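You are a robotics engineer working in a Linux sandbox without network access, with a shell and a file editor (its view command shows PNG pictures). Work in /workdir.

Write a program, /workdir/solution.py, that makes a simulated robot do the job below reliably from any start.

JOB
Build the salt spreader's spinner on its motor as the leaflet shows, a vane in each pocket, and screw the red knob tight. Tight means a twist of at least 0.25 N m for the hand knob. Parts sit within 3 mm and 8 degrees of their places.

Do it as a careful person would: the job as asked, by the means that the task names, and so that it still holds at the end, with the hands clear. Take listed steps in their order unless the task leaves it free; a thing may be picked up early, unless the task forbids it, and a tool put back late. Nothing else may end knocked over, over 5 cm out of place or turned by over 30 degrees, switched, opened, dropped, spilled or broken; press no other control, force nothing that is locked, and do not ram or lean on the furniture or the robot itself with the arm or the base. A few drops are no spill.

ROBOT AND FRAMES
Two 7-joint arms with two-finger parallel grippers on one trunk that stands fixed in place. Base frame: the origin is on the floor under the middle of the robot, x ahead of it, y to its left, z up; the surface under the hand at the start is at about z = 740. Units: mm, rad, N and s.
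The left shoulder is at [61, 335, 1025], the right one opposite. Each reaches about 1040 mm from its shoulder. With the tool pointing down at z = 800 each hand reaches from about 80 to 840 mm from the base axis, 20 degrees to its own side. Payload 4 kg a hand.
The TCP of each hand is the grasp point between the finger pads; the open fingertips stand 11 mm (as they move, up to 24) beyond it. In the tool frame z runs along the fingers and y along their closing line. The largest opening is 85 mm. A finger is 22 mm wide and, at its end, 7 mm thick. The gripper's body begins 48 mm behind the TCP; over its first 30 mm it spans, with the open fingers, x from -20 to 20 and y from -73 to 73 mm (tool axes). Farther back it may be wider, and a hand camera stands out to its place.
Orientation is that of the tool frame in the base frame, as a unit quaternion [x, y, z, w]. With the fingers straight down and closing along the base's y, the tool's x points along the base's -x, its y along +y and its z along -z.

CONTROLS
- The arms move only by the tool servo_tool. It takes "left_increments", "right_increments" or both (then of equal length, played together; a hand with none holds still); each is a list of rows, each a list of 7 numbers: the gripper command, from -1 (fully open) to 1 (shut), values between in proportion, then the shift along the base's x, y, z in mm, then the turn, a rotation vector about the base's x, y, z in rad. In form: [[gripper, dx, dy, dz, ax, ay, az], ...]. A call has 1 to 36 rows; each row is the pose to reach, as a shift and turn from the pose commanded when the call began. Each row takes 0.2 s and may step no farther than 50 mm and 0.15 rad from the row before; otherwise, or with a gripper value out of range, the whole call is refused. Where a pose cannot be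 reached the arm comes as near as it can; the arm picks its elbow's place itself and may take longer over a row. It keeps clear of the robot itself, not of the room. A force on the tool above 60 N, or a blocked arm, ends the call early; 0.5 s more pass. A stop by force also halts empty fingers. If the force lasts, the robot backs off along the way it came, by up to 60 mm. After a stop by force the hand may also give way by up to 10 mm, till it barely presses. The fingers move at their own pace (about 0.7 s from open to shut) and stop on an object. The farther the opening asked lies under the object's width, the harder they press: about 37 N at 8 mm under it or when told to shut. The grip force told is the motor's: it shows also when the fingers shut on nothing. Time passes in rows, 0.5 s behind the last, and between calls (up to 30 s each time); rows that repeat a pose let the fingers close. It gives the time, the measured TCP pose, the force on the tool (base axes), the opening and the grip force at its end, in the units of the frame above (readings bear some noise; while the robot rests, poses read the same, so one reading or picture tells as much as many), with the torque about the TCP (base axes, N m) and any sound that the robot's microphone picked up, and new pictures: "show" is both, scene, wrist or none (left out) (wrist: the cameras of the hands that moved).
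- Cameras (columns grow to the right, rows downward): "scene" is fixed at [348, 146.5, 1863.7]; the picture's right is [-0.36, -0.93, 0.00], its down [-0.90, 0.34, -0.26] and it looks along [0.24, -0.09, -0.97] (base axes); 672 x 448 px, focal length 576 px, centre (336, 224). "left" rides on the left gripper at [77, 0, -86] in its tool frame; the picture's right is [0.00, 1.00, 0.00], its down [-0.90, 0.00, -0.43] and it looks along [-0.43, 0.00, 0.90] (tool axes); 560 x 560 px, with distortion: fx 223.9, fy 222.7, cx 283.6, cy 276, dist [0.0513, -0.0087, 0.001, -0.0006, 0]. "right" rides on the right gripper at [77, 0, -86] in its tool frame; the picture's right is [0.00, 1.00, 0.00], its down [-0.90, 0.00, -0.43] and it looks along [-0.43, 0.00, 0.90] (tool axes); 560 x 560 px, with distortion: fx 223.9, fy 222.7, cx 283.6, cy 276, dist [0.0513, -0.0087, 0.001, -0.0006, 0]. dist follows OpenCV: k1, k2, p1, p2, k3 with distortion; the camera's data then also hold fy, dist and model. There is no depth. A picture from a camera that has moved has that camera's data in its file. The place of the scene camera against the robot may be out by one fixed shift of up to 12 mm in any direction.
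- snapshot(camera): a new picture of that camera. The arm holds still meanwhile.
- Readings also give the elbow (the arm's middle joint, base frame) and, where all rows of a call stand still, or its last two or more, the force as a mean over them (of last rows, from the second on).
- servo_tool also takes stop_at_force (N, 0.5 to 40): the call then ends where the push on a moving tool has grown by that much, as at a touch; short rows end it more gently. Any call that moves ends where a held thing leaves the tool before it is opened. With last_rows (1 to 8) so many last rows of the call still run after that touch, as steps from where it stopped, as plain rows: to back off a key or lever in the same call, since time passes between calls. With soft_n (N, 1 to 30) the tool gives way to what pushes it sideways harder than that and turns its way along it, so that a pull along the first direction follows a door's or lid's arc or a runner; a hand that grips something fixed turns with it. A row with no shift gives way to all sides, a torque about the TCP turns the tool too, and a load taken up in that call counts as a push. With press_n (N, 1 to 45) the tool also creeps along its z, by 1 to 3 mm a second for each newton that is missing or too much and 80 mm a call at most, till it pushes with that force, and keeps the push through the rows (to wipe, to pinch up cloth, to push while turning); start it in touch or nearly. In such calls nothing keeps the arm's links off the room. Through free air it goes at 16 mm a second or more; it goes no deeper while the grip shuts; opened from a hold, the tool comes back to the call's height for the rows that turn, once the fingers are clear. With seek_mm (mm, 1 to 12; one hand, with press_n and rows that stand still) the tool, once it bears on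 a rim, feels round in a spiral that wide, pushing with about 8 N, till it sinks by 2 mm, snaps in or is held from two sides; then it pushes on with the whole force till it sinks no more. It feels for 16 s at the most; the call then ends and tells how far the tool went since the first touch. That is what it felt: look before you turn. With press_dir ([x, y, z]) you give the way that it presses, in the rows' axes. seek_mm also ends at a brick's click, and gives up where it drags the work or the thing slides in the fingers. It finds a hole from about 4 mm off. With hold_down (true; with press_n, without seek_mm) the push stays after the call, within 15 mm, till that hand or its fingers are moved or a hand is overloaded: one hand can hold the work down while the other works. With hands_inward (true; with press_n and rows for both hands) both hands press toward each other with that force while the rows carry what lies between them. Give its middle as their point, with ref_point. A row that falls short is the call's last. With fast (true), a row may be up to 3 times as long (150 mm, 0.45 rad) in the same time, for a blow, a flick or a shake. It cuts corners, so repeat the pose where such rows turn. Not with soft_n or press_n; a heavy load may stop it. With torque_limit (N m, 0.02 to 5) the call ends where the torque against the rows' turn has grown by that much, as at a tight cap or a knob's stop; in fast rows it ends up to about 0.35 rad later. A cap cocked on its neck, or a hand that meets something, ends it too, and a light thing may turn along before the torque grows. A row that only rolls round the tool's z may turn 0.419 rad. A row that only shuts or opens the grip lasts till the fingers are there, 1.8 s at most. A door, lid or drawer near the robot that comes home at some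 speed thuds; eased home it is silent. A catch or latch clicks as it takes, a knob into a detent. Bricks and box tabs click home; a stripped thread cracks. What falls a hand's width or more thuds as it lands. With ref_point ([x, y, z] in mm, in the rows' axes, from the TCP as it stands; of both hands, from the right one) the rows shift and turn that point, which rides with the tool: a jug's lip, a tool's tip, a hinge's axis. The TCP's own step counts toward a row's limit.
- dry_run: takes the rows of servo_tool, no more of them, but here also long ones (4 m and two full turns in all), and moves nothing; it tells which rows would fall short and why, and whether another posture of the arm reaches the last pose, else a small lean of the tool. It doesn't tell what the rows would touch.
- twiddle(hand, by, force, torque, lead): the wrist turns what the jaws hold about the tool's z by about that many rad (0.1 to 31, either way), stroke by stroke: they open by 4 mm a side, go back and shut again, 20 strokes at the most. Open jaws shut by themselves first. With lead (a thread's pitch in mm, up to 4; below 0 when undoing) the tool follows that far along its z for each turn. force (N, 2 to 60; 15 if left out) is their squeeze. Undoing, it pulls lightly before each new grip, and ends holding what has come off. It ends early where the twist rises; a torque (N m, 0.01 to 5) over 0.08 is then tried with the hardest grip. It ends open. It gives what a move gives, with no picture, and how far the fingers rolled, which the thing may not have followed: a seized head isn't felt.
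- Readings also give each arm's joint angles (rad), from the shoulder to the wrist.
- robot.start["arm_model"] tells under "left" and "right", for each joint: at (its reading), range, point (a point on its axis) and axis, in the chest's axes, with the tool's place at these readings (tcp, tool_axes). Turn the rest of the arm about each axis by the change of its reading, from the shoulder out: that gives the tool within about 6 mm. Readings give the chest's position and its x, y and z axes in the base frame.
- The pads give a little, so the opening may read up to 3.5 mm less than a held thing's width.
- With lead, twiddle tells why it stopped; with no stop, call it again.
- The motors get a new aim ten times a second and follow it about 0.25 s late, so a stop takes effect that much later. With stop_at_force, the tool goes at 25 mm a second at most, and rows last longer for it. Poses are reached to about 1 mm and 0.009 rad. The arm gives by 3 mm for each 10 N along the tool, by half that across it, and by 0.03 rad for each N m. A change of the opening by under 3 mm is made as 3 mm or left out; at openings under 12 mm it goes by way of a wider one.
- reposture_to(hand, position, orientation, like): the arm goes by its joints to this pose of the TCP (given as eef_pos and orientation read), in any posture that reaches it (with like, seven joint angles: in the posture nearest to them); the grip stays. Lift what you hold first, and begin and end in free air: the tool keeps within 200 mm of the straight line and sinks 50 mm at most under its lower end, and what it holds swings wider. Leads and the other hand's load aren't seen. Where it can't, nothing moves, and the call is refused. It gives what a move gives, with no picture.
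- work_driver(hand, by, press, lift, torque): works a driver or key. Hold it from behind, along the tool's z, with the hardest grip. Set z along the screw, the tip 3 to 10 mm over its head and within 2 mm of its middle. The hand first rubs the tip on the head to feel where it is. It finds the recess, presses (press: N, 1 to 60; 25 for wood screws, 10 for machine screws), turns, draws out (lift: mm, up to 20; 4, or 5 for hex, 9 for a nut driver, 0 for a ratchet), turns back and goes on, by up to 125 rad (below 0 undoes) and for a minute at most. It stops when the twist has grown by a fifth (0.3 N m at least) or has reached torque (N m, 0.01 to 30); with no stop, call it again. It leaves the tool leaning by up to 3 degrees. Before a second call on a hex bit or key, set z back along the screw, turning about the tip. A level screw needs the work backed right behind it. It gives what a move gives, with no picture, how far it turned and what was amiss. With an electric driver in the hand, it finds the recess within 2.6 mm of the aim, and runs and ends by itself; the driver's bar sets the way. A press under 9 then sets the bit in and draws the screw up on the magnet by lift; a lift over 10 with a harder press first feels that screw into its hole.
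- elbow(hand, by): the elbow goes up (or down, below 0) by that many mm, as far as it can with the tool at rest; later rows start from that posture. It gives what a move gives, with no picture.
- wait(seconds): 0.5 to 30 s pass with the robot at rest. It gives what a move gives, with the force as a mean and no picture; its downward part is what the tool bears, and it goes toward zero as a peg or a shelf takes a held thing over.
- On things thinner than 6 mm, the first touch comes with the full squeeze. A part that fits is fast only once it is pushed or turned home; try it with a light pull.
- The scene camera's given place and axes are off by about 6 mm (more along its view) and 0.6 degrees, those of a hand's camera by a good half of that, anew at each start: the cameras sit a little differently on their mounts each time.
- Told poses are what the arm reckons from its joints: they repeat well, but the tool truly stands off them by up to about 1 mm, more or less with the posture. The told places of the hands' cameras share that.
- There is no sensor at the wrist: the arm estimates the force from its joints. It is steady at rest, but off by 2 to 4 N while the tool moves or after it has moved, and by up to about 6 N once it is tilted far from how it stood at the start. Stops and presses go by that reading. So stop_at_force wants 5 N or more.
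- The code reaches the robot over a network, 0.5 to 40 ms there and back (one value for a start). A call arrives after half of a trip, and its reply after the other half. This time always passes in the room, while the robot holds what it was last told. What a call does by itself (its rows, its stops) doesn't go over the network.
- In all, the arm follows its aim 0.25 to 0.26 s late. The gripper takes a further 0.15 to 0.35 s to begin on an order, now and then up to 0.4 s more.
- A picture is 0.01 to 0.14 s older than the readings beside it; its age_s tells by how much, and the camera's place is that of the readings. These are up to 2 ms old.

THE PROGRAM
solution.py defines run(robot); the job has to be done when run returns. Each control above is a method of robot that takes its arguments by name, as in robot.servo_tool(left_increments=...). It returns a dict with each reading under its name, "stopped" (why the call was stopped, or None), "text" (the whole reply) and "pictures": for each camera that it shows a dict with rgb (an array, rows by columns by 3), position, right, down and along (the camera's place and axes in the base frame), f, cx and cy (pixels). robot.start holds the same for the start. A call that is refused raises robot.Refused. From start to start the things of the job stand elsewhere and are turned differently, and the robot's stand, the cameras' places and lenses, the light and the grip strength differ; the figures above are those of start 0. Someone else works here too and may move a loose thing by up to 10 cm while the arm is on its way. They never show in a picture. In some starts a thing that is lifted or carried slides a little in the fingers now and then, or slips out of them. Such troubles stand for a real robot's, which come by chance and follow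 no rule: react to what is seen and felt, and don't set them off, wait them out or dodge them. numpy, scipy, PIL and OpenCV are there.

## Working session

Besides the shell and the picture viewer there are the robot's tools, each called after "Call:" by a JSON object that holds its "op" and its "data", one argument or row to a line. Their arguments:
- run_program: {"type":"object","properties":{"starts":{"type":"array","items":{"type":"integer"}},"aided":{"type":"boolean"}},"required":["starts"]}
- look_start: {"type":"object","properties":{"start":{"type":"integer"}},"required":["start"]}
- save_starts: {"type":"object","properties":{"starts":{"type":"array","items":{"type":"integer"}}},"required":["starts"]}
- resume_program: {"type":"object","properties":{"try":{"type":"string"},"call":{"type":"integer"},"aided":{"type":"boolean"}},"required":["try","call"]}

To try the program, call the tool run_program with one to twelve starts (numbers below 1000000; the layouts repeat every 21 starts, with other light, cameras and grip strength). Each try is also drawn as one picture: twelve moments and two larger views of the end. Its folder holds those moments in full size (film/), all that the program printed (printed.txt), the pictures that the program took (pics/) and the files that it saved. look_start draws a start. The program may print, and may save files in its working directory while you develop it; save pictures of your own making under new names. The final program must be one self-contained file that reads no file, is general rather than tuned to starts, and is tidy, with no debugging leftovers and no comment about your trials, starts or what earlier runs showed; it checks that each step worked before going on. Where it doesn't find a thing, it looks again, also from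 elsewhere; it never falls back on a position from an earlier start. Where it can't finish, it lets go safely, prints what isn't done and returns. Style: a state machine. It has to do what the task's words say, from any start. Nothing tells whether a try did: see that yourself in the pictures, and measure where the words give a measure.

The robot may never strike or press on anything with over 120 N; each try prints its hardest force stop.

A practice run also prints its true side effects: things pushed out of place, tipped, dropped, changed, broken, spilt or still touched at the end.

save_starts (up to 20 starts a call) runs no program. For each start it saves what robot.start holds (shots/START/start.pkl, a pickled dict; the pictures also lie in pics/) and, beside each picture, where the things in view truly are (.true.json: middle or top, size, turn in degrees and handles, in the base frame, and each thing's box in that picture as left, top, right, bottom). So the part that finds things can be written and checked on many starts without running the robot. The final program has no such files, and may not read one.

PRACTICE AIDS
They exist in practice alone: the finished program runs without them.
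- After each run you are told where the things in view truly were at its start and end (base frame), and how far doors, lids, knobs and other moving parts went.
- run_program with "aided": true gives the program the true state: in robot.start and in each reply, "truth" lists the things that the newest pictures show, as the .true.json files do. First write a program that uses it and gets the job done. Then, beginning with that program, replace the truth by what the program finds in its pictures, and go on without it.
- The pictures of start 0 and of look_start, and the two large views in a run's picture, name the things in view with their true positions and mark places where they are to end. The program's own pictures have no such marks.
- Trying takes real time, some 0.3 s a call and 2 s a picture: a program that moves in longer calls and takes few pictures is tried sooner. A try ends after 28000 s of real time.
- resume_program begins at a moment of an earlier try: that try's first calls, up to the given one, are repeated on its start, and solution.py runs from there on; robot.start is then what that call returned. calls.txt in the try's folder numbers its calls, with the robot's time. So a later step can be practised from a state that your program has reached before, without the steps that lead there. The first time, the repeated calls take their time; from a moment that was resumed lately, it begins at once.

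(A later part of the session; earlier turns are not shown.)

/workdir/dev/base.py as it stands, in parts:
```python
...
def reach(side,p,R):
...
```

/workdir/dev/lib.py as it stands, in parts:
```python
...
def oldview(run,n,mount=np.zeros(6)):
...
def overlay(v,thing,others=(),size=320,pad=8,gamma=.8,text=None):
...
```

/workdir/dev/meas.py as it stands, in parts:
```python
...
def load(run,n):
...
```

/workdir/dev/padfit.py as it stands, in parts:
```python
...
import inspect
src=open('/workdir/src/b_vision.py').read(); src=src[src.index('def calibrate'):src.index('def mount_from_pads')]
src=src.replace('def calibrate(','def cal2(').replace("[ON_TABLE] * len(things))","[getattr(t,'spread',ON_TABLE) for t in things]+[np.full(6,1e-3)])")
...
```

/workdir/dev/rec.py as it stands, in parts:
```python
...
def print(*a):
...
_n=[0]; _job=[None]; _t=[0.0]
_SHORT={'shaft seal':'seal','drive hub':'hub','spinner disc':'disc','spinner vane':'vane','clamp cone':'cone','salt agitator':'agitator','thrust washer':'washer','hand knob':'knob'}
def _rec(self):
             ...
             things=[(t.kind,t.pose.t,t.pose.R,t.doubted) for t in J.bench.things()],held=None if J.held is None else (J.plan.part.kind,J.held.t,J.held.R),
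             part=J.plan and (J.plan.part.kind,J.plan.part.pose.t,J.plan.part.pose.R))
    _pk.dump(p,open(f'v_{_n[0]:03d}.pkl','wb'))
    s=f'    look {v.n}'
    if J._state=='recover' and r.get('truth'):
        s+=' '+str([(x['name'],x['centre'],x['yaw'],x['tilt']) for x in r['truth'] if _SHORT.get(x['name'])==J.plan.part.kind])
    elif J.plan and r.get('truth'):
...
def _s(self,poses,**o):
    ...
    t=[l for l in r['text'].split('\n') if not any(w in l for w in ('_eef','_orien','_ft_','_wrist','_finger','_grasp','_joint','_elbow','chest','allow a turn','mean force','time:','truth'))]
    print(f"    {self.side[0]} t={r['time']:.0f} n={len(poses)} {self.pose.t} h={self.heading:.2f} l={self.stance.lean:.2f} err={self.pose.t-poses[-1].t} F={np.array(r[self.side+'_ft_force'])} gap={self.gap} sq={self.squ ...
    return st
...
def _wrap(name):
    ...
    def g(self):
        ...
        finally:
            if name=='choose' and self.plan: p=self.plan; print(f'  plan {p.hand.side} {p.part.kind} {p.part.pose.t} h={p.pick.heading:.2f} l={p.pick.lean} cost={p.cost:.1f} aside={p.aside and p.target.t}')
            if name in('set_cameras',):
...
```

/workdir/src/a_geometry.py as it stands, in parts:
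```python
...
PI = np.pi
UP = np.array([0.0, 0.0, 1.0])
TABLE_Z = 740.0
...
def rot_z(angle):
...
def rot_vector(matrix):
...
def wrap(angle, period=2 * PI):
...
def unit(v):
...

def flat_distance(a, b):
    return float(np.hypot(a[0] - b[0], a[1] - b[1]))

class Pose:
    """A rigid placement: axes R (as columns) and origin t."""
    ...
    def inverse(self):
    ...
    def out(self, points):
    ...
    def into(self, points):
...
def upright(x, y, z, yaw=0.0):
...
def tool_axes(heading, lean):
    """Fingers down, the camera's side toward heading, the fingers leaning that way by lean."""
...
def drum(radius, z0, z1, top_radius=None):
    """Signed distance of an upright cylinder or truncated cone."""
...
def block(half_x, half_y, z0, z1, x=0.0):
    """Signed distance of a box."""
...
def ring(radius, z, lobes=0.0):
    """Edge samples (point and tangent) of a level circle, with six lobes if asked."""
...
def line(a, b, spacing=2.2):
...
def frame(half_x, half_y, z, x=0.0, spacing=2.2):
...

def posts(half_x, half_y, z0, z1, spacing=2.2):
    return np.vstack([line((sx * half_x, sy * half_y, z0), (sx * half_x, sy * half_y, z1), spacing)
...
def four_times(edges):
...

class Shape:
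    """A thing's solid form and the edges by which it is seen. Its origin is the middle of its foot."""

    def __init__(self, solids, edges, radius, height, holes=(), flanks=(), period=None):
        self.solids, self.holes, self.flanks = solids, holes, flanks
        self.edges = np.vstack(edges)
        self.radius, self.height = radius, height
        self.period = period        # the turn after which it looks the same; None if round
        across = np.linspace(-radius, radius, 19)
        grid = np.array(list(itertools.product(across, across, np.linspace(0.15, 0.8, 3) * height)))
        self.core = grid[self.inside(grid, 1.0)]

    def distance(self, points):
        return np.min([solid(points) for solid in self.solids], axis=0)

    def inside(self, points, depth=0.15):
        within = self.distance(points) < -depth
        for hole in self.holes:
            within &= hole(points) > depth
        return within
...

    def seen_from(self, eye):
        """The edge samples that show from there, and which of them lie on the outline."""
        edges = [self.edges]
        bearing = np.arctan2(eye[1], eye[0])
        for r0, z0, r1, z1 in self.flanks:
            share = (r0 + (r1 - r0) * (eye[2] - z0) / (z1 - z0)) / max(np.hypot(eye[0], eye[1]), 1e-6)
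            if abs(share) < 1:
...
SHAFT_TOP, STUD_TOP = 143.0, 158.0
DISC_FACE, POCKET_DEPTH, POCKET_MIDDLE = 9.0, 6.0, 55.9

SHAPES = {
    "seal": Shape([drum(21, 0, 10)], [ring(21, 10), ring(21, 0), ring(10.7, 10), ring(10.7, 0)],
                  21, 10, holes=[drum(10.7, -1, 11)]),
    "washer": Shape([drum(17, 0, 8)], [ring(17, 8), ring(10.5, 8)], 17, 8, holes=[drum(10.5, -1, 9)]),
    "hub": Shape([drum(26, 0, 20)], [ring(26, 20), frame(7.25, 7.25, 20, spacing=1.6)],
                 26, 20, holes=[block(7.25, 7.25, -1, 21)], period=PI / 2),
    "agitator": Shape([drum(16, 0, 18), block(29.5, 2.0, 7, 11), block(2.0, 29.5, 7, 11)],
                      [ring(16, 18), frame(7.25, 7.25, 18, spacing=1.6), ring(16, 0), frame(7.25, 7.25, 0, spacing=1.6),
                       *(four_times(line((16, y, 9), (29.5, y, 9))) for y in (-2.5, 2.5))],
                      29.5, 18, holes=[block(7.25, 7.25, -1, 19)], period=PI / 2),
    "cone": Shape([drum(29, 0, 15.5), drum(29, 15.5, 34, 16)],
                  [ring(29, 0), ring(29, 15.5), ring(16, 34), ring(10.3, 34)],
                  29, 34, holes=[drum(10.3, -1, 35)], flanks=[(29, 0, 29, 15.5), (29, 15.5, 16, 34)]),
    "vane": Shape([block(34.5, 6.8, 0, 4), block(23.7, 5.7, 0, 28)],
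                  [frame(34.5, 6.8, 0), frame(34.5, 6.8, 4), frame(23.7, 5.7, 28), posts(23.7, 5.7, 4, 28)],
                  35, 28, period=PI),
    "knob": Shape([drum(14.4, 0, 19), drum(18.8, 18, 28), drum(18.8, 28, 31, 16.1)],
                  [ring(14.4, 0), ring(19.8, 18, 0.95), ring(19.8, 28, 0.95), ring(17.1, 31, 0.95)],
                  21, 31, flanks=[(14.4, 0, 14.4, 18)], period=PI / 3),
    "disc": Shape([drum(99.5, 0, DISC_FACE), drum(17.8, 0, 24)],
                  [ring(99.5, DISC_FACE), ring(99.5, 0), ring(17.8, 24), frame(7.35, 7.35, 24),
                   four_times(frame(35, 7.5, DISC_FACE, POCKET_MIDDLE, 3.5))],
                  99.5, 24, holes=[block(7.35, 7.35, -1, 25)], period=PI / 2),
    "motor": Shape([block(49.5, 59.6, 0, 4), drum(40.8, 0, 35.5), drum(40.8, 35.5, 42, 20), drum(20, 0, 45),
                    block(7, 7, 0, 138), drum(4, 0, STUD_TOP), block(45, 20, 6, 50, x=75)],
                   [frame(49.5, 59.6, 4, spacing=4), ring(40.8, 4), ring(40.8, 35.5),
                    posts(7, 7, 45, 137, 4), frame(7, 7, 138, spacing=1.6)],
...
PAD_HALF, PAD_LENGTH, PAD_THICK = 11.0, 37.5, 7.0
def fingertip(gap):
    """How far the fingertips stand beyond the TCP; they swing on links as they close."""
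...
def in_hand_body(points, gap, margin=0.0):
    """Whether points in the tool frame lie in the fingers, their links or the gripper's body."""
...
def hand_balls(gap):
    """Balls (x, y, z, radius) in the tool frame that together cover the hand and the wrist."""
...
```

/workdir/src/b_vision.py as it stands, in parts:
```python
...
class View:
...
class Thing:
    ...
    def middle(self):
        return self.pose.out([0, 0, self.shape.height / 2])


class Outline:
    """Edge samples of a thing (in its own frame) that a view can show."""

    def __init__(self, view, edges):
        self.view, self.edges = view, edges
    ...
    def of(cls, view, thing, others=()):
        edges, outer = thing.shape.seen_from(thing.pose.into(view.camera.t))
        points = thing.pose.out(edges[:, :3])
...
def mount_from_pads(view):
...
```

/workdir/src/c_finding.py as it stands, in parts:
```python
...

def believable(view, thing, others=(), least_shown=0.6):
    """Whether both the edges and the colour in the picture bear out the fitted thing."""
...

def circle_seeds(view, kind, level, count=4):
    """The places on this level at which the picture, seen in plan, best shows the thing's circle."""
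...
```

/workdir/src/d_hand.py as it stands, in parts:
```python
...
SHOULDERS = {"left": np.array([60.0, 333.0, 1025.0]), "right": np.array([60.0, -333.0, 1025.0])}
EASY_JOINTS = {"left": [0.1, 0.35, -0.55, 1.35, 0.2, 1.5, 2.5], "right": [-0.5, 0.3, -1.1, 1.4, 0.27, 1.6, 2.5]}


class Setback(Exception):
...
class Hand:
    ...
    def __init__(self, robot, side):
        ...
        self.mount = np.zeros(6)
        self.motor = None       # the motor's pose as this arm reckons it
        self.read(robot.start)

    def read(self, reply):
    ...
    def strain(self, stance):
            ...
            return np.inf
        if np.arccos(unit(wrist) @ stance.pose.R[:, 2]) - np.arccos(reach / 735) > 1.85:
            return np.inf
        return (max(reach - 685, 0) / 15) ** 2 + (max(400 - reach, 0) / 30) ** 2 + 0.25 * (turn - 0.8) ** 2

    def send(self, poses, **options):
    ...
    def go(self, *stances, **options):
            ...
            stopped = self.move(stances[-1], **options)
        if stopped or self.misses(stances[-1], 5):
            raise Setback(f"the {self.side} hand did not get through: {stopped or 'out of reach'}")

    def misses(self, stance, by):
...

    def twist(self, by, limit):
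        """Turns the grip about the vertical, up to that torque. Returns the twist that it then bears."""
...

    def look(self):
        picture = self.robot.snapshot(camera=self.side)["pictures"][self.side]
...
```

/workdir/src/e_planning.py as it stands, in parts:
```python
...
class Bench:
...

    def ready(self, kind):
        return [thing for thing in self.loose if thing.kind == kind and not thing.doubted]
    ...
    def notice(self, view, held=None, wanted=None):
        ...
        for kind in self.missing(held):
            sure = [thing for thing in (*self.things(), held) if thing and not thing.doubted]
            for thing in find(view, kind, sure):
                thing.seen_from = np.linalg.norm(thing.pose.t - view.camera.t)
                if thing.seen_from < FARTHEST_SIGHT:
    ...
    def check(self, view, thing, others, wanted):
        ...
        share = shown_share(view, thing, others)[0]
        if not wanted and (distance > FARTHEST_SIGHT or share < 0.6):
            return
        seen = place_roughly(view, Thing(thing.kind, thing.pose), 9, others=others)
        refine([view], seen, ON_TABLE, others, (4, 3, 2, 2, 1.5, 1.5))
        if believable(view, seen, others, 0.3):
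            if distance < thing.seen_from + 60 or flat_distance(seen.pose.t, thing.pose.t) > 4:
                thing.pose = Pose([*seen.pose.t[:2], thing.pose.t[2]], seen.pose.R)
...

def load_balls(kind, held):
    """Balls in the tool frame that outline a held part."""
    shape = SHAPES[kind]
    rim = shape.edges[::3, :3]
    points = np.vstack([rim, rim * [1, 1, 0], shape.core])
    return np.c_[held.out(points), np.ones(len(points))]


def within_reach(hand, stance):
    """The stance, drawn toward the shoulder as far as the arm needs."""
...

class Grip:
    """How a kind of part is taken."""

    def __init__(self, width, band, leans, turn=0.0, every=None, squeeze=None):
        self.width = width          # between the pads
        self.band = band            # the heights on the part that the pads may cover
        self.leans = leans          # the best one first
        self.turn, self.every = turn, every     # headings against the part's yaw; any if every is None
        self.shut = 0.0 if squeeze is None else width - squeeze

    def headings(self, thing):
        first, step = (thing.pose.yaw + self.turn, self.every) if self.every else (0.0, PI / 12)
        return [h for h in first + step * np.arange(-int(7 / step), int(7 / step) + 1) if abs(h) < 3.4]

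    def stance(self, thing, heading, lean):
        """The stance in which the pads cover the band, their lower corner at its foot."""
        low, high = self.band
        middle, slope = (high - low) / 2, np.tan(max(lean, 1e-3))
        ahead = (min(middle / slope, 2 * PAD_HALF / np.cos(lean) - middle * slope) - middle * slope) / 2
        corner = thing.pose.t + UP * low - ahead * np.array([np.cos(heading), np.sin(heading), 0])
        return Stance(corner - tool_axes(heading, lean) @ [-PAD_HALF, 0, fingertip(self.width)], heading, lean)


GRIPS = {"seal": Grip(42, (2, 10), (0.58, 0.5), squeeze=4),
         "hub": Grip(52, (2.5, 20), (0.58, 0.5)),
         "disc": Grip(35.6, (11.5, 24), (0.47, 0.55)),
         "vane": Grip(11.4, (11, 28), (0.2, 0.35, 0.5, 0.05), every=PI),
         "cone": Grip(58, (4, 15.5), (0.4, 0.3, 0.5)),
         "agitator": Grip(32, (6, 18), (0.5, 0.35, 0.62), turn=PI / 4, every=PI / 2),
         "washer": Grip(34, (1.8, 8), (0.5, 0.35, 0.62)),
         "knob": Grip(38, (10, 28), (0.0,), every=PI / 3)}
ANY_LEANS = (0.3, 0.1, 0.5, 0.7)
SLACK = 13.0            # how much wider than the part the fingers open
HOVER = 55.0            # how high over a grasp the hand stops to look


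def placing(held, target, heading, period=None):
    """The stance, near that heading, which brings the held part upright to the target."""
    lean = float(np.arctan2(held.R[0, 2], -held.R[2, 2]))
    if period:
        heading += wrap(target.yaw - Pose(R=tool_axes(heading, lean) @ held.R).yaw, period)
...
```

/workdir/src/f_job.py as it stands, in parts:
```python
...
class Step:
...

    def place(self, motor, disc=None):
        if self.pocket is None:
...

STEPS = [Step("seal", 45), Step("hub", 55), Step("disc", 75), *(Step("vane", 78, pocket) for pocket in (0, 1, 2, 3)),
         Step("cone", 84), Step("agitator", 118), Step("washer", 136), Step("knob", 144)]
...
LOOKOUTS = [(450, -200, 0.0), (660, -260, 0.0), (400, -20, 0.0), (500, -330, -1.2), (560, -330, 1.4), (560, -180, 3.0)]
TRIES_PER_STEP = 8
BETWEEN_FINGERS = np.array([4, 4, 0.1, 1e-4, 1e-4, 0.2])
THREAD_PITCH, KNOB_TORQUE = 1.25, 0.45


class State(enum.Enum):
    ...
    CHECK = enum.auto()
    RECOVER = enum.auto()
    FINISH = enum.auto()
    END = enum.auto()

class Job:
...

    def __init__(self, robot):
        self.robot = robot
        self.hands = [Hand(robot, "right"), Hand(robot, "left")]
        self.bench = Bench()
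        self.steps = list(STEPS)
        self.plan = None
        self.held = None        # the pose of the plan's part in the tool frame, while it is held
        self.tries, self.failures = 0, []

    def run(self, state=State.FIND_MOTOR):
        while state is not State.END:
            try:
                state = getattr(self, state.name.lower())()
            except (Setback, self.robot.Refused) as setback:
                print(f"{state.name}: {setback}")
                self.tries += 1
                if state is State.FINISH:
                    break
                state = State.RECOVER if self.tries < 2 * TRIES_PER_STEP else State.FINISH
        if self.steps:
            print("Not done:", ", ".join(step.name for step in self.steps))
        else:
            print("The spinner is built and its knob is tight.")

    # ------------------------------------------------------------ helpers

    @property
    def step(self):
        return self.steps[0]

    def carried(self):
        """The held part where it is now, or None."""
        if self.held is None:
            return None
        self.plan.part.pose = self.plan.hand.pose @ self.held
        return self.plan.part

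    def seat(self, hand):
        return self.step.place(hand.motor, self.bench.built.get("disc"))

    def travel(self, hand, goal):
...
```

```bash
cd /workdir/runs; ls 013_start28 | head -20 | tr '\n' ' '; sed -n 60,68p 013_start28/calls.txt | cut -c1-250; python - <<'P'
import pickle,glob,numpy as np
np.set_printoptions(precision=2,suppress=True,linewidth=200)
for run in ('013_start28',):
  for f in sorted(glob.glob(f'/workdir/runs/{run}/job_*.pkl'))[:24]:
    n,d=pickle.load(open(f,'rb')); h=d['hands'][0]; print(f[-22:],round(h['heading'],2),h['pose']['t'],h['joints'])
S=pickle.load(open('/workdir/shots/0/start.pkl','rb'))
for j in S['arm_model']['right']['joints'] if 'joints' in S['arm_model']['right'] else []: print(j['range'])
P
```

```text
calls.txt film film.png job_000_find_motor.pkl job_000_set_cameras.pkl job_022_survey.pkl job_024_approach.pkl job_024_choose.pkl job_027_grasp.pkl job_032_carry.pkl job_033_slide_on.pkl job_038_check.pkl job_043_approach.pkl job_043_choose.pkl job_047_grasp.pkl job_052_carry.pkl job_053_slide_on.pkl job_060_check.pkl job_065_approach.pkl job_065_choose.pkl 60 128.8 s servo_tool
61 130.5 s servo_tool
62 133.2 s servo_tool
63 133.3 s snapshot
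64 137.5 s servo_tool
65 137.5 s snapshot
66 139.0 s servo_tool
67 144.9 s servo_tool
68 145.6 s servo_tool
job_000_find_motor.pkl 3.14 [ 407.8 -213.7 1138.3] [-0.54  0.28 -1.15  1.41  0.25  1.61  2.55]
ob_000_set_cameras.pkl 3.14 [ 407.8 -213.7 1138.3] [-0.54  0.28 -1.15  1.41  0.25  1.61  2.55]
t28/job_022_survey.pkl 0.0 [648.5   0.4 981.7] [ 0.67  0.75  0.19  1.    0.03  1.15 -0.55]
8/job_024_approach.pkl 0.0 [ 418.7 -200.4  969.4] [ 0.81  0.03  0.3   2.21  0.39  0.54 -0.81]
t28/job_024_choose.pkl 0.0 [ 418.7 -200.4  969.4] [ 0.81  0.03  0.3   2.21  0.39  0.54 -0.81]
rt28/job_027_grasp.pkl 1.57 [ 488.7 -120.3  821.4] [-0.47  0.92 -0.9   1.89  0.22  0.48  1.23]
rt28/job_032_carry.pkl 1.57 [ 489.1 -122.2  822.8] [-0.48  0.92 -0.91  1.89  0.23  0.48  1.23]
8/job_033_slide_on.pkl 0.0 [655.5   0.1 940. ] [ 1.04  0.75  0.69  1.42 -0.22  0.6  -0.46]
rt28/job_038_check.pkl 0.0 [656.1  -0.3 814.7] [ 0.99  0.92  0.59  1.53 -0.29  0.32 -0.46]
8/job_043_approach.pkl -1.31 [668.3 -29.  871.8] [ 0.51  1.06  0.58  0.79 -0.81  1.45 -1.37]
t28/job_043_choose.pkl -1.31 [668.3 -29.  871.8] [ 0.51  1.06  0.58  0.79 -0.81  1.45 -1.37]
rt28/job_047_grasp.pkl 1.57 [ 471.8 -229.8  821.4] [-0.53  0.75 -0.52  1.94 -0.39  0.63  2.02]
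rt28/job_052_carry.pkl 1.57 [ 472.3 -231.6  821.2] [-0.52  0.75 -0.52  1.94 -0.4   0.64  2.02]
8/job_053_slide_on.pkl -0.16 [654.8   0.8 939.7] [ 0.43  0.79 -0.52  1.3  -2.11 -0.99  1.69]
rt28/job_060_check.pkl -0.16 [653.9   0.2 822.2] [ 0.48  0.93 -0.39  1.42 -1.95 -0.79  1.44]
8/job_065_approach.pkl -1.57 [659.2 -30.1 885.9] [ 0.03  1.06 -0.87  0.95 -2.63 -1.2   0.93]
t28/job_065_choose.pkl -1.57 [659.2 -30.1 885.9] [ 0.03  1.06 -0.87  0.95 -2.63 -1.2   0.93]
28/job_068_recover.pkl 0.96 [ 658.4 -100.3  885.8] [-0.18  1.46 -1.89  1.22 -1.54 -1.66  3.05]
8/job_069_approach.pkl 0.96 [ 658.4 -100.3  885.9] [-0.18  1.46 -1.89  1.22 -1.54 -1.66  3.05]
t28/job_069_choose.pkl 0.96 [ 658.4 -100.3  885.9] [-0.18  1.46 -1.89  1.22 -1.54 -1.66  3.05]
28/job_071_recover.pkl 0.97 [ 658.3 -102.   882.8] [-0.19  1.45 -1.86  1.22 -1.57 -1.63  3.06]
8/job_072_approach.pkl 0.97 [ 658.4 -102.   882.9] [-0.19  1.45 -1.86  1.22 -1.57 -1.63  3.06]
t28/job_072_choose.pkl 0.97 [ 658.4 -102.   882.9] [-0.19  1.45 -1.86  1.22 -1.57 -1.63  3.06]
rt28/job_075_grasp.pkl -1.95 [661.8 -97.8 825. ] [ 0.08  1.44 -1.61  0.8  -1.6  -1.79  0.31]
```

```bash
cd /workdir; cat > solution.py <<'P'
import numpy as np
from scipy.spatial.transform import Rotation
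def run(robot):
    def show(tag,r):
        t=[(x['centre'][2],x['yaw']) for x in r.get('truth') or [] if 'knob' in x['name'] or 'disc' in x['name']]
        R=Rotation.from_quat(r['left_orientation']).as_matrix()
        print(round(np.degrees(np.arctan2(R[1,0],R[0,0])),1),r['left_wrist_torque'][2],r['left_finger_gap'],t,(r['stopped'] or '')[:30],r.get('sound') or '', 'CRACK' if 'crack' in r['text'] else '')
    show('shut',robot.servo_tool(left_increments=[[1,0,0,0,0,0,0]]*3,show='wrist'))
    for i in range(24):
        r=robot.servo_tool(left_increments=[[1,0,0,0,0,0,-0.08]]*4,show='wrist'); show('turn',r)
        if abs(r['left_wrist_torque'][2])>1.6: break
P
```

```text
(no output)
```

Call:
{"op": "resume_program", "data": {
  "try": "010_start22",
  "call": 238,
  "aided": true
}}

```text
start 22: the program ran to its end; ended at 682 s after 25 calls; force stops 0; side effects: sp knob is still touched; picture: runs/014_start22/film.png
truly, at the start (base frame, mm): shaft seal middle [587.0, -216.0, 745.0], turned -75.0 degrees; drive hub middle [464.0, -206.0, 750.0], turned -112.0 degrees; spinner disc middle [550.0, 256.0, 752.0], turned -90.0 degrees; spinner vane middle [553.0, -76.0, 754.0], turned -6.0 degrees; spinner vane middle [622.0, -163.0, 754.0], turned 1.0 degrees; spinner vane middle [700.0, -241.0, 754.0], turned 20.0 degrees; spinner vane middle [596.0, -327.0, 754.0], turned -8.0 degrees; clamp cone middle [440.0, -290.0, 757.0], turned -78.0 degrees; salt agitator middle [753.0, -153.0, 749.0], turned -66.0 degrees; thrust washer middle [825.0, -244.0, 744.0], turned -86.0 degrees; hand knob middle [473.0, 47.0, 755.0], turned -67.0 degrees
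truly, at the end (base frame, mm): spinner disc middle [660.0, 0.0, 827.0], turned -91.0 degrees; spinner vane middle [660.0, -55.0, 832.0], turned 89.0 degrees; spinner vane middle [661.0, 57.0, 832.0], turned 90.0 degrees; spinner vane middle [717.0, 0.0, 832.0], turned 0.0 degrees; spinner vane middle [605.0, 1.0, 832.0], turned -1.0 degrees; clamp cone middle [661.0, 0.0, 841.0], turned -138.0 degrees; salt agitator middle [660.0, 0.0, 867.0], turned -89.0 degrees; thrust washer middle [661.0, 0.0, 880.0], turned -88.0 degrees; hand knob middle [660.0, 0.0, 899.0], turned 158.0 degrees; leaflet middle [903.0, 196.0, 873.0], turned -93.0 degrees
-109.5 -0.11 41.6 [(827.0, -90.0), (899.0, -169.0)]   
-113.3 0.41 41.2 [(827.0, -90.0), (899.0, -171.0)]   
-117.7 0.63 41.2 [(827.0, -90.0), (899.0, -175.0)]   
-122.6 0.51 41.2 [(827.0, -90.0), (899.0, -178.0)]   
-127.0 0.82 41.2 [(827.0, -90.0), (899.0, 178.0)]   
-131.2 0.78 41.2 [(827.0, -90.0), (899.0, 175.0)]   
-136.0 0.76 41.2 [(827.0, -90.0), (899.0, 171.0)]   
-140.2 0.63 41.6 [(827.0, -90.0), (899.0, 167.0)]   
-144.7 0.64 41.6 [(827.0, -90.0), (899.0, 164.0)]   
-149.7 0.31 41.6 [(827.0, -90.0), (899.0, 162.0)]   
-154.3 0.47 41.9 [(827.0, -90.0), (899.0, 161.0)]   
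-159.0 0.63 41.6 [(827.0, -90.0), (899.0, 161.0)]   
-163.6 0.21 41.2 [(827.0, -90.0), (899.0, 161.0)]   
-167.8 0.65 41.2 [(827.0, -90.0), (899.0, 161.0)]   
-172.4 0.65 41.6 [(827.0, -90.0), (899.0, 160.0)]   
-177.4 0.27 41.9 [(827.0, -90.0), (899.0, 160.0)]   
178.1 0.29 41.6 [(827.0, -90.0), (899.0, 160.0)]   
173.1 0.3 41.2 [(827.0, -90.0), (899.0, 160.0)]   
169.3 0.53 41.2 [(827.0, -90.0), (899.0, 160.0)]   
164.8 0.44 41.6 [(827.0, -91.0), (899.0, 159.0)]   
159.8 0.49 41.9 [(827.0, -91.0), (899.0, 159.0)]   
155.0 0.53 41.6 [(827.0, -91.0), (899.0, 159.0)]   
150.2 0.42 41.2 [(827.0, -91.0), (899.0, 159.0)]   
146.3 0.44 41.2 [(827.0, -91.0), (899.0, 159.0)]   
141.9 0.7 41.6 [(827.0, -91.0), (899.0, 158.0)]
```

```bash
cd /workdir; grep -B3 'not between' runs/013_*/log.txt | grep look | cut -c1-200; cat dev/mont.py; cat > dev/t16.py <<'P'
from lib import *
import re,subprocess
ims=[]
for run in ('013_start21','013_start26','013_start32'):
    L=open(f'/workdir/runs/{run}/log.txt').read().split('\n')
    for i,l in enumerate(L):
        if 'not between' in l:
            n=int(L[i-1].split()[1]); v=oldview(run,f'{n:03d}',None); k,t,R=v.rec['part']
            seen=place_roughly(v,Thing(k,Pose(t,R)),5); refine([v],seen,BETWEEN_FINGERS)
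            sh,p=shown_share(v,seen,()); c=v.colours(v.project(p))/v.white
            print(run,n,k,seen.score,sh,has_colour(k,c).mean(),np.median(c,0),seen.pose.t-t,v.white)
            ims.append(overlay(v,seen,size=330,pad=20))
cv2.imwrite('/workdir/pics/a.png',np.hstack(ims)[...,::-1])
P
cd dev; python t16.py
```

```text
runs/013_start21/log.txt-    look 61 true [620.0, -330.0, 749.0] yaw -89.0 tilt 0 | mine [ 620.09 -330.13  749.  ] -1.0 tilt 0.0
runs/013_start26/log.txt-    look 72 true [509.0, 36.0, 755.0] yaw -119.0 tilt 0 | mine [509.23  36.25 755.5 ] 0.8 tilt 0.0
runs/013_start32/log.txt-    look 60 true [750.0, -211.0, 749.0] yaw -36.0 tilt 0 | mine [ 748.62 -212.08  749.  ] 56.4 tilt 0.0
runs/013_start32/log.txt-    look 62 true [750.0, -211.0, 749.0] yaw -36.0 tilt 0 | mine [ 748.57 -211.95  749.  ] 56.6 tilt 0.0
import sys,pickle,numpy as np,cv2
from PIL import Image
def mont(ims,cols,out):
    h=max(i.shape[0] for i in ims); w=max(i.shape[1] for i in ims)
    rows=(len(ims)+cols-1)//cols
    W=np.zeros((h*rows,w*cols,3),np.uint8)
    for k,i in enumerate(ims):
        W[(k//cols)*h:(k//cols)*h+i.shape[0],(k%cols)*w:(k%cols)*w+i.shape[1]]=i
    Image.fromarray(W).save(out)
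def crop(rgb,cx,cy,r,s,gamma=1.):
    M=np.array([[s,0,-(cx-r)*s],[0,s,-(cy-r)*s]],float)
    o=cv2.warpAffine(rgb,M,(int(2*r*s),int(2*r*s)),flags=cv2.INTER_CUBIC)
    return (255*(o/255.)**gamma).astype(np.uint8)
013_start21 61 agitator 0.5597014925373134 1.0 1.0 [1.1  1.05 1.  ] [-0.17 -0.11 -0.02] [123.23 125.01 125.8 ]
013_start26 72 knob 0.6938775510204082 1.0 1.0 [0.5  0.12 0.1 ] [-1.56  0.02  0.32] [130.46 131.48 125.96]
013_start32 60 agitator 0.5373134328358209 1.0 0.7567567567567568 [0.64 0.61 0.55] [-0.11 -0.48 -0.04] [142.74 137.93 129.78]
013_start32 62 agitator 0.5522388059701493 1.0 0.8243243243243243 [0.68 0.63 0.58] [ 0.05 -0.34 -0.04] [145.   140.07 131.76]
```

View /workdir/pics/a.png

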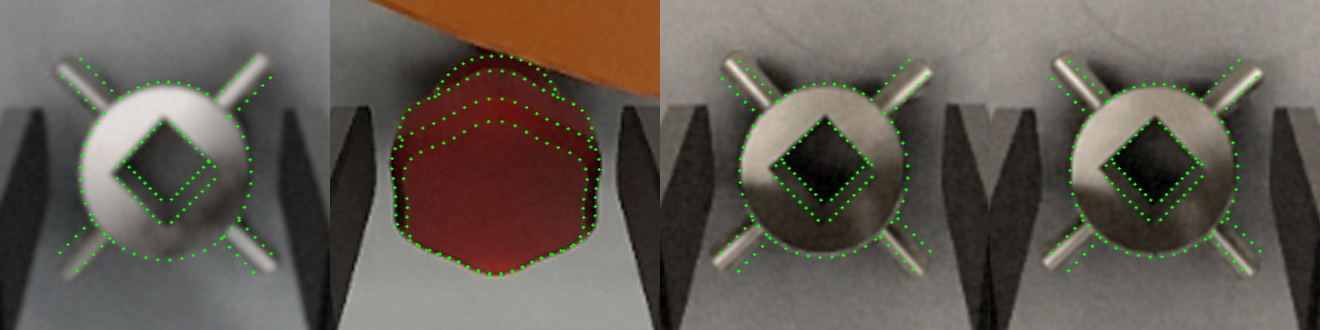

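```bash
cd /workdir; cp -r src src_013; python - <<'P'
def sub(f,a,b):
    s=open(f).read(); assert s.count(a)==1,(f,a,s.count(a)); open(f,'w').write(s.replace(a,b))
def between(f,a,b,new):
    s=open(f).read(); i=s.index(a); j=s.index(b,i) if b else len(s); open(f,'w').write(s[:i]+new+s[j:])

# ---- geometry
f='src/a_geometry.py'
between(f,'class Shape:','    def distance(self, points):\n        return np.min','''class Shape:
    """A thing's solid form and the edges by which it is seen. Its origin is the middle of its foot."""

    def __init__(self, solids, edges, radius, height, holes=(), flanks=(), period=None, under=(), two_faced=False):
        self.solids, self.holes, self.flanks = solids, holes, flanks
        self.edges = np.vstack(edges)
        self.all_edges = np.vstack([*edges, *under])    # with those that only show when it has fallen over
        self.radius, self.height = radius, height
        self.period = period        # the turn after which it looks the same; None if round
        self.two_faced = two_faced  # whether it is the same upside down
        across = np.linspace(-radius, radius, 19)
        grid = lattice(across, across, np.linspace(0.15, 0.8, 3) * height)
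        self.core = grid[self.inside(grid, 1.0)]
        self.grain = max(2.5, radius / 30)
        across = np.arange(-np.ceil(radius / self.grain), radius / self.grain + 1) * self.grain
        grid = lattice(across, across, np.arange(1, height, self.grain))
        self.filling = grid[self.inside(grid)]

''')
sub(f,'''def flat_distance(a, b):''','''def lattice(*axes):
    return np.stack(np.meshgrid(*axes, indexing="ij"), -1).reshape(-1, len(axes))


def flat_distance(a, b):''')
sub(f,'''    def seen_from(self, eye):
        """The edge samples that show from there, and which of them lie on the outline."""
        edges = [self.edges]
        bearing = np.arctan2(eye[1], eye[0])
        for r0, z0, r1, z1 in self.flanks:
''','''    def seen_from(self, eye, fallen):
        """The edge samples that show from there, and which of them lie on the outline."""
        edges = [self.all_edges if fallen else self.edges]
        bearing = np.arctan2(eye[1], eye[0])
        for r0, z0, r1, z1 in self.flanks if fallen or not self.two_faced else ():
''')
between(f,'SHAPES = {','    "motor": Shape(','''SHAPES = {
    "seal": Shape([drum(21, 0, 10)], [ring(21, 10), ring(21, 0), ring(10.7, 10), ring(10.7, 0)],
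                  21, 10, holes=[drum(10.7, -1, 11)], flanks=[(21, 0, 21, 10)], two_faced=True),
    "washer": Shape([drum(17, 0, 8)], [ring(17, 8), ring(10.5, 8)], 17, 8, holes=[drum(10.5, -1, 9)],
                    flanks=[(17, 0, 17, 8)], under=[ring(17, 0), ring(10.5, 0)], two_faced=True),
    "hub": Shape([drum(26, 0, 20)], [ring(26, 20), square_hole(20)], 26, 20, holes=[block(7.25, 7.25, -1, 21)],
                 flanks=[(26, 0, 26, 20)], period=PI / 2, under=[ring(26, 0), square_hole(0)], two_faced=True),
    "agitator": Shape([drum(16, 0, 18), block(29.5, 2.0, 7, 11), block(2.0, 29.5, 7, 11)],
                      [ring(16, 18), square_hole(18), ring(16, 0), square_hole(0),
                       *(four_times(line((16, y, 9), (29.5, y, 9))) for y in (-2.5, 2.5))],
                      29.5, 18, holes=[block(7.25, 7.25, -1, 19)], flanks=[(16, 0, 16, 18)], period=PI / 2,
                      two_faced=True),
    "cone": Shape([drum(29, 0, 15.5), drum(29, 15.5, 34, 16)],
                  [ring(29, 0), ring(29, 15.5), ring(16, 34), ring(10.3, 34)], 29, 34, holes=[drum(10.3, -1, 35)],
                  flanks=[(29, 0, 29, 15.5), (29, 15.5, 16, 34)], under=[ring(10.3, 0)]),
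    "vane": Shape([block(34.5, 6.8, 0, 4), block(23.7, 5.7, 0, 28)],
                  [frame(34.5, 6.8, 0), frame(34.5, 6.8, 4), frame(23.7, 5.7, 28), posts(23.7, 5.7, 4, 28)],
                  35, 28, period=PI),
    "knob": Shape([drum(14.4, 0, 19), drum(18.8, 18, 28), drum(18.8, 28, 31, 16.1)],
                  [ring(14.4, 0), ring(19.8, 18, 0.95), ring(19.8, 28, 0.95), ring(17.1, 31, 0.95)],
                  21, 31, flanks=[(14.4, 0, 14.4, 18)], period=PI / 3),
    "disc": Shape([drum(99.5, 0, DISC_FACE), drum(17.8, 0, 24)],
                  [ring(99.5, DISC_FACE), ring(99.5, 0), ring(17.8, 24), frame(7.35, 7.35, 24),
                   four_times(frame(35, 7.5, DISC_FACE, POCKET_MIDDLE, 3.5))],
                  99.5, 24, holes=[block(7.35, 7.35, -1, 25)], period=PI / 2),
''')
sub(f,'''def posts(half_x''','''def square_hole(z):
    return frame(7.25, 7.25, z, spacing=1.6)


def posts(half_x''')

# ---- vision
f='src/b_vision.py'
sub(f,'thing.shape.seen_from(thing.pose.into(view.camera.t))','thing.shape.seen_from(thing.pose.into(view.camera.t), thing.pose.tilt > 0.3)')
sub(f,'''        return self.pose.out([0, 0, self.shape.height / 2])
''','''        return self.pose.out([0, 0, self.shape.height / 2])

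    @property
    def on_table(self):
        """Whether it stands upright on the table."""
        return self.pose.tilt < 0.01 and abs(self.pose.t[2] - TABLE_Z) < 1.5
''')
f='src/c_finding.py'
between(f,'def believable','def circle_seeds','''def believable(view, thing, others=(), least_shown=0.6, leeway=0.0):
    """Whether both the edges and the colour in the picture bear out the fitted thing."""
    share, points = shown_share(view, thing, others)
    if share < least_shown or thing.score + leeway < (0.58 if thing.kind in ("vane", "agitator") else 0.7):
        return False
    if thing.kind in ("seal", "knob") and thing.on_table:
        middle = view.colours(view.project(thing.pose.out([[0, 0, 0.7 * thing.shape.height]])))[0]
        if has_colour("seal", middle / view.white) != (thing.kind == "knob"):
            return False
    return has_colour(thing.kind, view.colours(view.project(points)) / view.white).mean() > 0.6


''')

# ---- hand
f='src/d_hand.py'
sub(f,'''EASY_JOINTS = {"left": [0.1, 0.35, -0.55, 1.35, 0.2, 1.5, 2.5], "right": [-0.5, 0.3, -1.1, 1.4, 0.27, 1.6, 2.5]}
''','''EASY_JOINTS = {"left": [0.1, 0.35, -0.55, 1.35, 0.2, 1.5, 2.5], "right": [-0.5, 0.3, -1.1, 1.4, 0.27, 1.6, 2.5]}
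THREAD_PITCH, KNOB_TORQUE = 1.25, 0.5
''')
sub(f,'''        self.motor = None       # the motor's pose as this arm reckons it
''','''        self.motor = None       # the motor's pose as this arm reckons it
        self.fell_short = False
''')
sub(f,'''        if np.arccos(unit(wrist) @ stance.pose.R[:, 2]) - np.arccos(reach / 735) > 1.85:
            return np.inf
        return (max(reach - 685, 0) / 15) ** 2 + (max(400 - reach, 0) / 30) ** 2 + 0.25 * (turn - 0.8) ** 2
''','''        bend = np.arccos(unit(wrist) @ stance.pose.R[:, 2]) - np.arccos(reach / 735)
        if bend > 1.85:
            return np.inf
        cramps = np.array([(reach - 685) / 15, (400 - reach) / 30, min((0.4 - bend) / 0.2, 2)])
        return (np.maximum(cramps, 0) ** 2).sum() + 0.25 * (turn - 0.8) ** 2
''')
sub(f,'''        if stopped or self.misses(stances[-1], 5):
''','''        if stopped or self.misses(stances[-1], 5):
            self.fell_short = not stopped
''')
between(f,'    def twist(self','    def look(self)','''    def twiddle(self, way):
        """Turns a knob down (1) or up (-1) its thread for some strokes. Returns why that was stopped, or None."""
        reply = self.read(self.robot.twiddle(hand=self.side, by=31 * way, lead=THREAD_PITCH * way, force=25,
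                                             torque=KNOB_TORQUE if way > 0 else 1.5))
        self.grip = 1 - 2 * self.gap / MAX_GAP if self.squeeze < 5 else 1.0
        return reply["stopped"]

    def finds_tight(self):
        """Grips the knob and turns it a little further. True if it bears the full twist."""
        self.set_gap(0)
        slack = self.torque
        stopped = self.move(Stance(self.pose.t, self.heading - 0.2, 0), torque_limit=KNOB_TORQUE)
        return self.squeeze > 5 and ("torque" in (stopped or "") or abs(self.torque - slack) > 0.35)

    def set_gap(self, gap):
        grip = float(np.clip(1 - 2 * gap / MAX_GAP, -1, 1))
        if grip != self.grip:
            self.grip = grip
            self.send([self.aim] * 2)

    @property
    def wound_up(self):
        """Whether the arm has got into a posture that does not reach the whole bench."""
        return self.fell_short or abs(self.joints[0] - EASY_JOINTS[self.side][0]) > 2.0 or self.joints[5] < 0

    def unwind(self, stance):
        """Goes to that stance by the joints, in the easy posture."""
        self.fell_short = False
        reply = self.robot.reposture_to(hand=self.side, position=stance.t.tolist(), like=EASY_JOINTS[self.side],
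                                        orientation=Rotation.from_matrix(stance.pose.R).as_quat().tolist())
        self.heading = stance.heading
        self.read(reply)

''')

# ---- planning
f='src/e_planning.py'
sub(f,'''    def ready(self, kind):''','''    def sure(self):
        return [thing for thing in self.things() if not thing.doubted]

    def ready(self, kind):''')
sub(f,'''            sure = [thing for thing in (*self.things(), held) if thing and not thing.doubted]
            for thing in find(view, kind, sure):
''','''            for thing in find(view, kind, [*self.sure(), *filter(None, [held])]):
''')
sub(f,'''        if not wanted and (distance > FARTHEST_SIGHT or share < 0.6):
''','''        if not wanted and (distance > FARTHEST_SIGHT or share < 0.6 or not thing.on_table):
''')
sub(f,'''        if believable(view, seen, others, 0.3):
''','''        if believable(view, seen, others, 0.3, 0.08 if wanted else 0.0):
''')
between(f,'def load_balls','def within_reach','''def load_balls(kind, held):
    """Balls in the tool frame that outline a held part."""
    points = np.vstack([SHAPES[kind].all_edges[::3, :3], SHAPES[kind].core])
    return np.c_[held.out(points), np.ones(len(points))]


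''')
between(f,'class Grip:',None,'''class Grip:
    """How a kind of part that stands on the table is taken, so that it can be fitted."""

    def __init__(self, width, band, leans, turn=0.0, every=None):
        self.width = width          # between the pads
        self.band = band            # the heights on the part that the pads may cover
        self.leans = leans          # the best one first
        self.turn, self.every = turn, every     # headings against the part's yaw; any if every is None

    def stance(self, thing, heading, lean):
        """The stance in which the pads cover the band, their lower corner at its foot."""
        low, high = self.band
        middle, slope = (high - low) / 2, np.tan(max(lean, 1e-3))
        ahead = (min(middle / slope, 2 * PAD_HALF / np.cos(lean) - middle * slope) - middle * slope) / 2
        corner = thing.pose.t + UP * low - ahead * np.array([np.cos(heading), np.sin(heading), 0])
        return Stance(corner - tool_axes(heading, lean) @ [-PAD_HALF, 0, fingertip(self.width)], heading, lean)


GRIPS = {"seal": Grip(42, (2, 10), (0.58, 0.5)),
         "hub": Grip(52, (2.5, 20), (0.58, 0.5)),
         "disc": Grip(35.6, (11.5, 24), (0.47, 0.55)),
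         "vane": Grip(11.4, (11, 28), (0.2, 0.35, 0.5, 0.05), every=PI),
         "cone": Grip(58, (4, 15.5), (0.4, 0.3, 0.5)),
         "agitator": Grip(32, (6, 18), (0.5, 0.35, 0.62), turn=PI / 4, every=PI / 2),
         "washer": Grip(34, (1.8, 8), (0.5, 0.35, 0.62)),
         "knob": Grip(38, (10, 28), (0.0,), every=PI / 3)}
# Where a part can be pinched however it lies: the width, the height on its axis, the pads' bearing (any if None).
PINCHES = {"seal": [(42, 6, None)], "hub": [(52, 10, None)], "disc": [(35.6, 19, None)], "cone": [(58, 9, None)],
           "vane": [(11.4, 19, PI / 2), (47.4, 19, 0.0)], "agitator": [(32, 9, PI / 4), (32, 9, -PI / 4)],
           "washer": [(34, 5, None)], "knob": [(39, 23, None)]}
PINCH_LEANS = (-0.7, -0.35, 0.0, 0.3, 0.6, 0.9, 1.2)
SLACK = 13.0            # how much wider than the part the fingers open
HOVER = 55.0            # how high over a grasp the hand stops to look


class Plan:
    """How a hand takes a part: its stance, the width between its pads and the way in which it lifts."""

    def __init__(self, hand, part, pick, width, cost, away=UP * HOVER):
        self.hand, self.part, self.pick, self.width, self.cost, self.away = hand, part, pick, width, cost, away
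        self.seen = part.pose       # the pose for which the stance was made
        self.spot = None            # a free spot on the table, if the part is not to go to its seat yet

    @property
    def held(self):
        return self.pick.pose.inverse() @ self.seen

    def follow(self):
        """Moves the stance with the part, which has been seen anew."""
        pose, pick = self.part.pose, self.pick
        turn = rot_vector(pose.R @ self.seen.R.T)[2]
        self.pick = Stance(pose.t + rot_z(turn) @ (pick.t - self.seen.t), pick.heading + turn, pick.lean)
        self.seen = pose


def headings(first, step):
    return [heading for heading in first + step * np.arange(-int(7 / step), int(7 / step) + 1) if abs(heading) < 3.4]


def upright_lean(held):
    """The lean of the fingers at which the held part is upright."""
    return float(np.arctan2(held.R[0, 2], -held.R[2, 2]))


def grips(hand, part):
    """The ways to take a standing part for fitting."""
    grip = GRIPS[part.kind]
    turns = headings(part.pose.yaw + grip.turn, grip.every) if grip.every else headings(0.0, PI / 12)
    for (rank, lean), heading in itertools.product(enumerate(grip.leans), turns):
        yield Plan(hand, part, grip.stance(part, heading, lean), grip.width, 1.5 * rank)


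def on_shaft(part, motor):
    return flat_distance(part.middle, motor.t) < 8


def pinches(hand, part):
    """The ways to take a part however it lies. The pads close level and across its axis, so a lean can right it."""
    threaded = on_shaft(part, hand.motor)
    for width, height, bearing in PINCHES[part.kind]:
        across = np.cross(part.pose.R[:, 2], UP) if bearing is None else part.pose.R @ rot_z(bearing)[:, 0]
        if abs(across[2]) > 0.35:
            continue
        turns = headings(np.arctan2(across[0], -across[1]), PI if np.linalg.norm(across) > 0.15 else PI / 8)
        leans = (0.0,) if threaded and part.kind == "knob" else PINCH_LEANS
        for heading, lean, margin in itertools.product(turns, leans, (9, 6, 4, 2.5)):
            axes = tool_axes(heading, lean)
            on_pad = [np.sign(lean) * (margin - PAD_HALF), 0, fingertip(width) - margin]
            pick = Stance(part.pose.out([0, 0, height]) - axes @ on_pad, heading, lean)
            righting = upright_lean(pick.pose.inverse() @ part.pose)
            cost = 6 * abs(righting - np.clip(righting, PINCH_LEANS[0], PINCH_LEANS[-1]))
            cost += 1.5 * abs(lean - 0.3) + 9 / margin + 10 * abs(across[2])
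            if threaded:
                yield Plan(hand, part, pick, width, cost, UP * max(TABLE_Z + STUD_TOP + 14 - part.pose.t[2], HOVER))
            else:
                yield Plan(hand, part, pick, width, cost)
                yield Plan(hand, part, pick, width, cost + 1, -90 * axes[:, 2])


def effort(hand, stance, away, gap, obstacles):
    """The cost of coming into that stance from further away; infinite if it can't be done."""
    strain = max(hand.strain(stance), hand.strain(stance.shifted(away)))
    if strain == np.inf:
        return strain
    shares = np.linspace(0, 1, int(np.linalg.norm(away) / 18) + 2)
    room = clearance([stance.shifted(share * away).pose for share in shares], hand_balls(gap), obstacles)
    return strain + (max(12 - room, 0) / 4) ** 2 if room > 1.0 else np.inf


def pick_effort(plan, obstacles):
    """The cost of taking the part that way, which is higher where the camera can't see it."""
    part, tool = plan.part, plan.pick.pose
    if in_hand_body(tool.into(part.pose.out(part.shape.all_edges[:, :3])), plan.width + 5).any():
        return np.inf
    cost = effort(plan.hand, plan.pick, plan.away, plan.width + SLACK, obstacles)
    if cost == np.inf or clearance([tool], hand_balls(plan.width), obstacles) < 0.5:
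        return np.inf
    lift = [part.pose.shifted(share * plan.away) for share in np.linspace(0.25, 1, 6)]
    apart = [other for other in obstacles if flat_distance(other.pose.t, part.middle) > 8]
    if clearance(lift, load_balls(part.kind, Pose()), apart) < -2.5:
        return np.inf
    return cost + 4 * (hidden_share(tool.out(CAMERA.t) + plan.away, part, apart) > 0)


def hidden_share(eye, thing, others):
    points = thing.pose.out(thing.shape.core[::1 + len(thing.shape.core) // 12])
    hidden = [hides(other, points, unit(eye - points)) for other in others if other is not thing]
    return np.any(hidden, axis=0).mean()


def placing(held, target, heading, period=None):
    """The stance, near that heading, which brings the held part upright to the target."""
    lean = upright_lean(held)
    if period:
        heading += wrap(target.yaw - Pose(R=tool_axes(heading, lean) @ held.R).yaw, period)
    return Stance(target.t - tool_axes(heading, lean) @ held.t, heading, lean)


def setting_down(plan, held, heading):
    """The stance in which the held part touches down on its spot, as nearly upright as the hand can hold it."""
    lean = float(np.clip(upright_lean(held), PINCH_LEANS[0], PINCH_LEANS[-1]))
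    axes = tool_axes(heading, lean)
    balls = np.vstack([hand_balls(plan.width) + [0, 0, 0, 1.5], load_balls(plan.part.kind, held) * [1, 1, 1, 0]])
    foot = plan.spot - axes @ held.t
    return Stance([*foot[:2], TABLE_Z - (balls[:, :3] @ axes[2] - balls[:, 3]).min()], heading, lean)


def best_release(plan, held, step, bench):
    """The cost, and the stance from which the held part best comes down on its spot or its seat."""
    if plan.spot is None:
        seat, rise = step.place(plan.hand.motor, bench), step.rise
        period = None if step.kind == "knob" else SHAPES[step.kind].period
        options = [placing(held, seat, heading, period) for heading in headings(seat.yaw, period or PI / 4)]
    else:
        options, rise = [setting_down(plan, held, heading) for heading in headings(0.0, PI / 6)], HOVER
    costs = [effort(plan.hand, stance, UP * rise, plan.width + SLACK, bench.things(plan.part)) for stance in options]
    return min(costs), options[int(np.argmin(costs))].raised(rise)


def best_plan(plans, step, bench, failures, spot=None):
    """The cheapest of the plans that bring their part to its seat, or to the spot if there is one; or None."""
    def least_cost(plan):
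        hand = plan.hand
        plan.spot = spot
        plan.cost += 4 * max(hand.sign * plan.part.pose.t[1] + 20, 0) / 100
        plan.cost += 5 * sum(side == hand.side and abs(plan.pick.heading - failed) < 0.4 for side, failed in failures)
        return plan.cost + hand.strain(plan.pick)

    best, lowest = None, np.inf
    for least, plan in sorted(((least_cost(plan), plan) for plan in plans), key=lambda pair: pair[0]):
        if least >= lowest:
            break
        plan.cost += pick_effort(plan, bench.things(plan.part))
        if plan.cost < lowest:
            plan.cost += best_release(plan, plan.held, step, bench)[0] / 2
        if plan.cost < lowest:
            best, lowest = plan, plan.cost
    return best


def free_spot(bench, part):
    """A place near the part, well clear of the spinner and of everything else."""
    spots = lattice(np.arange(430, 621, 10.0), np.arange(-380, 381, 10.0), [TABLE_Z])
    room = np.min([thing.shape.distance(thing.pose.into(spots + 5 * UP)) for thing in bench.things(part)], axis=0)
    room = np.minimum(room, np.linalg.norm(spots - bench.motor.pose.t, axis=1) - 130) - part.shape.radius
    return spots[np.argmax(6 * np.minimum(room, 55) - np.linalg.norm(spots - part.pose.t, axis=1))]


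def viewing_cost(hand, stance, thing, obstacles):
    cost = effort(hand, stance, np.zeros(3), hand.gap, obstacles)
    return cost if cost == np.inf else cost + 8 * hidden_share(stance.pose.out(CAMERA.t), thing, obstacles)


def side_view(hand, part, obstacles):
    """A stance from which the camera sees the part's flank."""
    def cost(stance):
        across = abs(np.cos(stance.heading - part.pose.yaw)) if part.kind == "vane" else 0.0
        return viewing_cost(hand, stance, part, obstacles) + 6 * across + abs(stance.heading - hand.heading)

    return min((looking_at(part.middle, distance, heading, -0.3)
                for heading in headings(0.0, PI / 12) for distance in (190, 230)), key=cost)


def views_round(hand, point, distance, obstacles):
    """Up to four stances from which the camera sees the place round the point, from directions well apart."""
    place = Thing("hub", Pose(point - 8 * UP))
    options = [looking_at(point, distance, heading, lean)
               for heading in headings(0.0, PI / 6) for lean in (0.44, 0.1, -0.3, -0.6)]
    costs = np.array([viewing_cost(hand, stance, place, obstacles) for stance in options])
    sides = unit(np.array([stance.pose.out(CAMERA.t) for stance in options]) - point)
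    chosen = []
    while len(chosen) < 4 and costs.min() < 30:
        best = int(costs.argmin())
        chosen.append(options[best])
        costs += 16 * np.exp(-np.linalg.norm(sides - sides[best], axis=1) ** 2 / 0.3)
    return sorted(chosen, key=lambda stance: stance.heading, reverse=hand.sign * hand.heading > 0.7)
''')
P
cat > src/c_search.py <<'P'


# ---------------------------------------------------------------- searching for a fallen part

class Search:
    def __init__(self, kind, known):
        self.kind, self.known, self.views = kind, known, []

    def add(self, views):
        self.views += views
P
python - <<'P'
def sub(f,a,b):
    s=open(f).read(); assert s.count(a)==1,(f,a,s.count(a)); open(f,'w').write(s.replace(a,b))
def between(f,a,b,new):
    s=open(f).read(); i=s.index(a); j=s.index(b,i) if b else len(s); open(f,'w').write(s[:i]+new+s[j:])
f='/workdir/src/f_job.py'
between(f,'    def place(self, motor','STEPS = [','''    def place(self, motor, bench):
        if self.pocket is None:
            return motor @ upright(0, 0, self.seat)
        turn = rot_z(self.pocket * PI / 2)
        return bench.built["disc"].pose @ Pose(turn @ [POCKET_MIDDLE, 0, DISC_FACE - POCKET_DEPTH], turn)


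''')
sub(f,'''TRIES_PER_STEP = 8
BETWEEN_FINGERS = np.array([4, 4, 0.1, 1e-4, 1e-4, 0.2])
THREAD_PITCH, KNOB_TORQUE = 1.25, 0.45
''','''TRIES_PER_STEP = 10
BETWEEN_FINGERS = np.array([4, 4, 0.1, 1e-4, 1e-4, 0.2])
''')
sub(f,'''    RECOVER = enum.auto()
''','''    RECOVER = enum.auto()
    SEARCH = enum.auto()
''')
between(f,'    def __init__(self, robot):\n        self.robot = robot\n        self.hands',None,'''    def __init__(self, robot):
        self.robot = robot
        self.hands = [Hand(robot, "right"), Hand(robot, "left")]
        self.hand = self.hands[0]   # the hand at work
        self.bench = Bench()
        self.steps = list(STEPS)
        self.plan = None
        self.held = None            # the pose of the plan's part in the tool frame, while it is held
        self.lost = None            # a part that has to be searched for, at its last known place
        self.tight = False
        self.tries, self.failures = 0, []

    def run(self, state=State.FIND_MOTOR):
        while state is not State.END:
            try:
                state = getattr(self, state.name.lower())()
            except (Setback, self.robot.Refused) as setback:
                print(f"{state.name}: {setback}")
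                self.tries += 1
                if state is State.FINISH:
                    break
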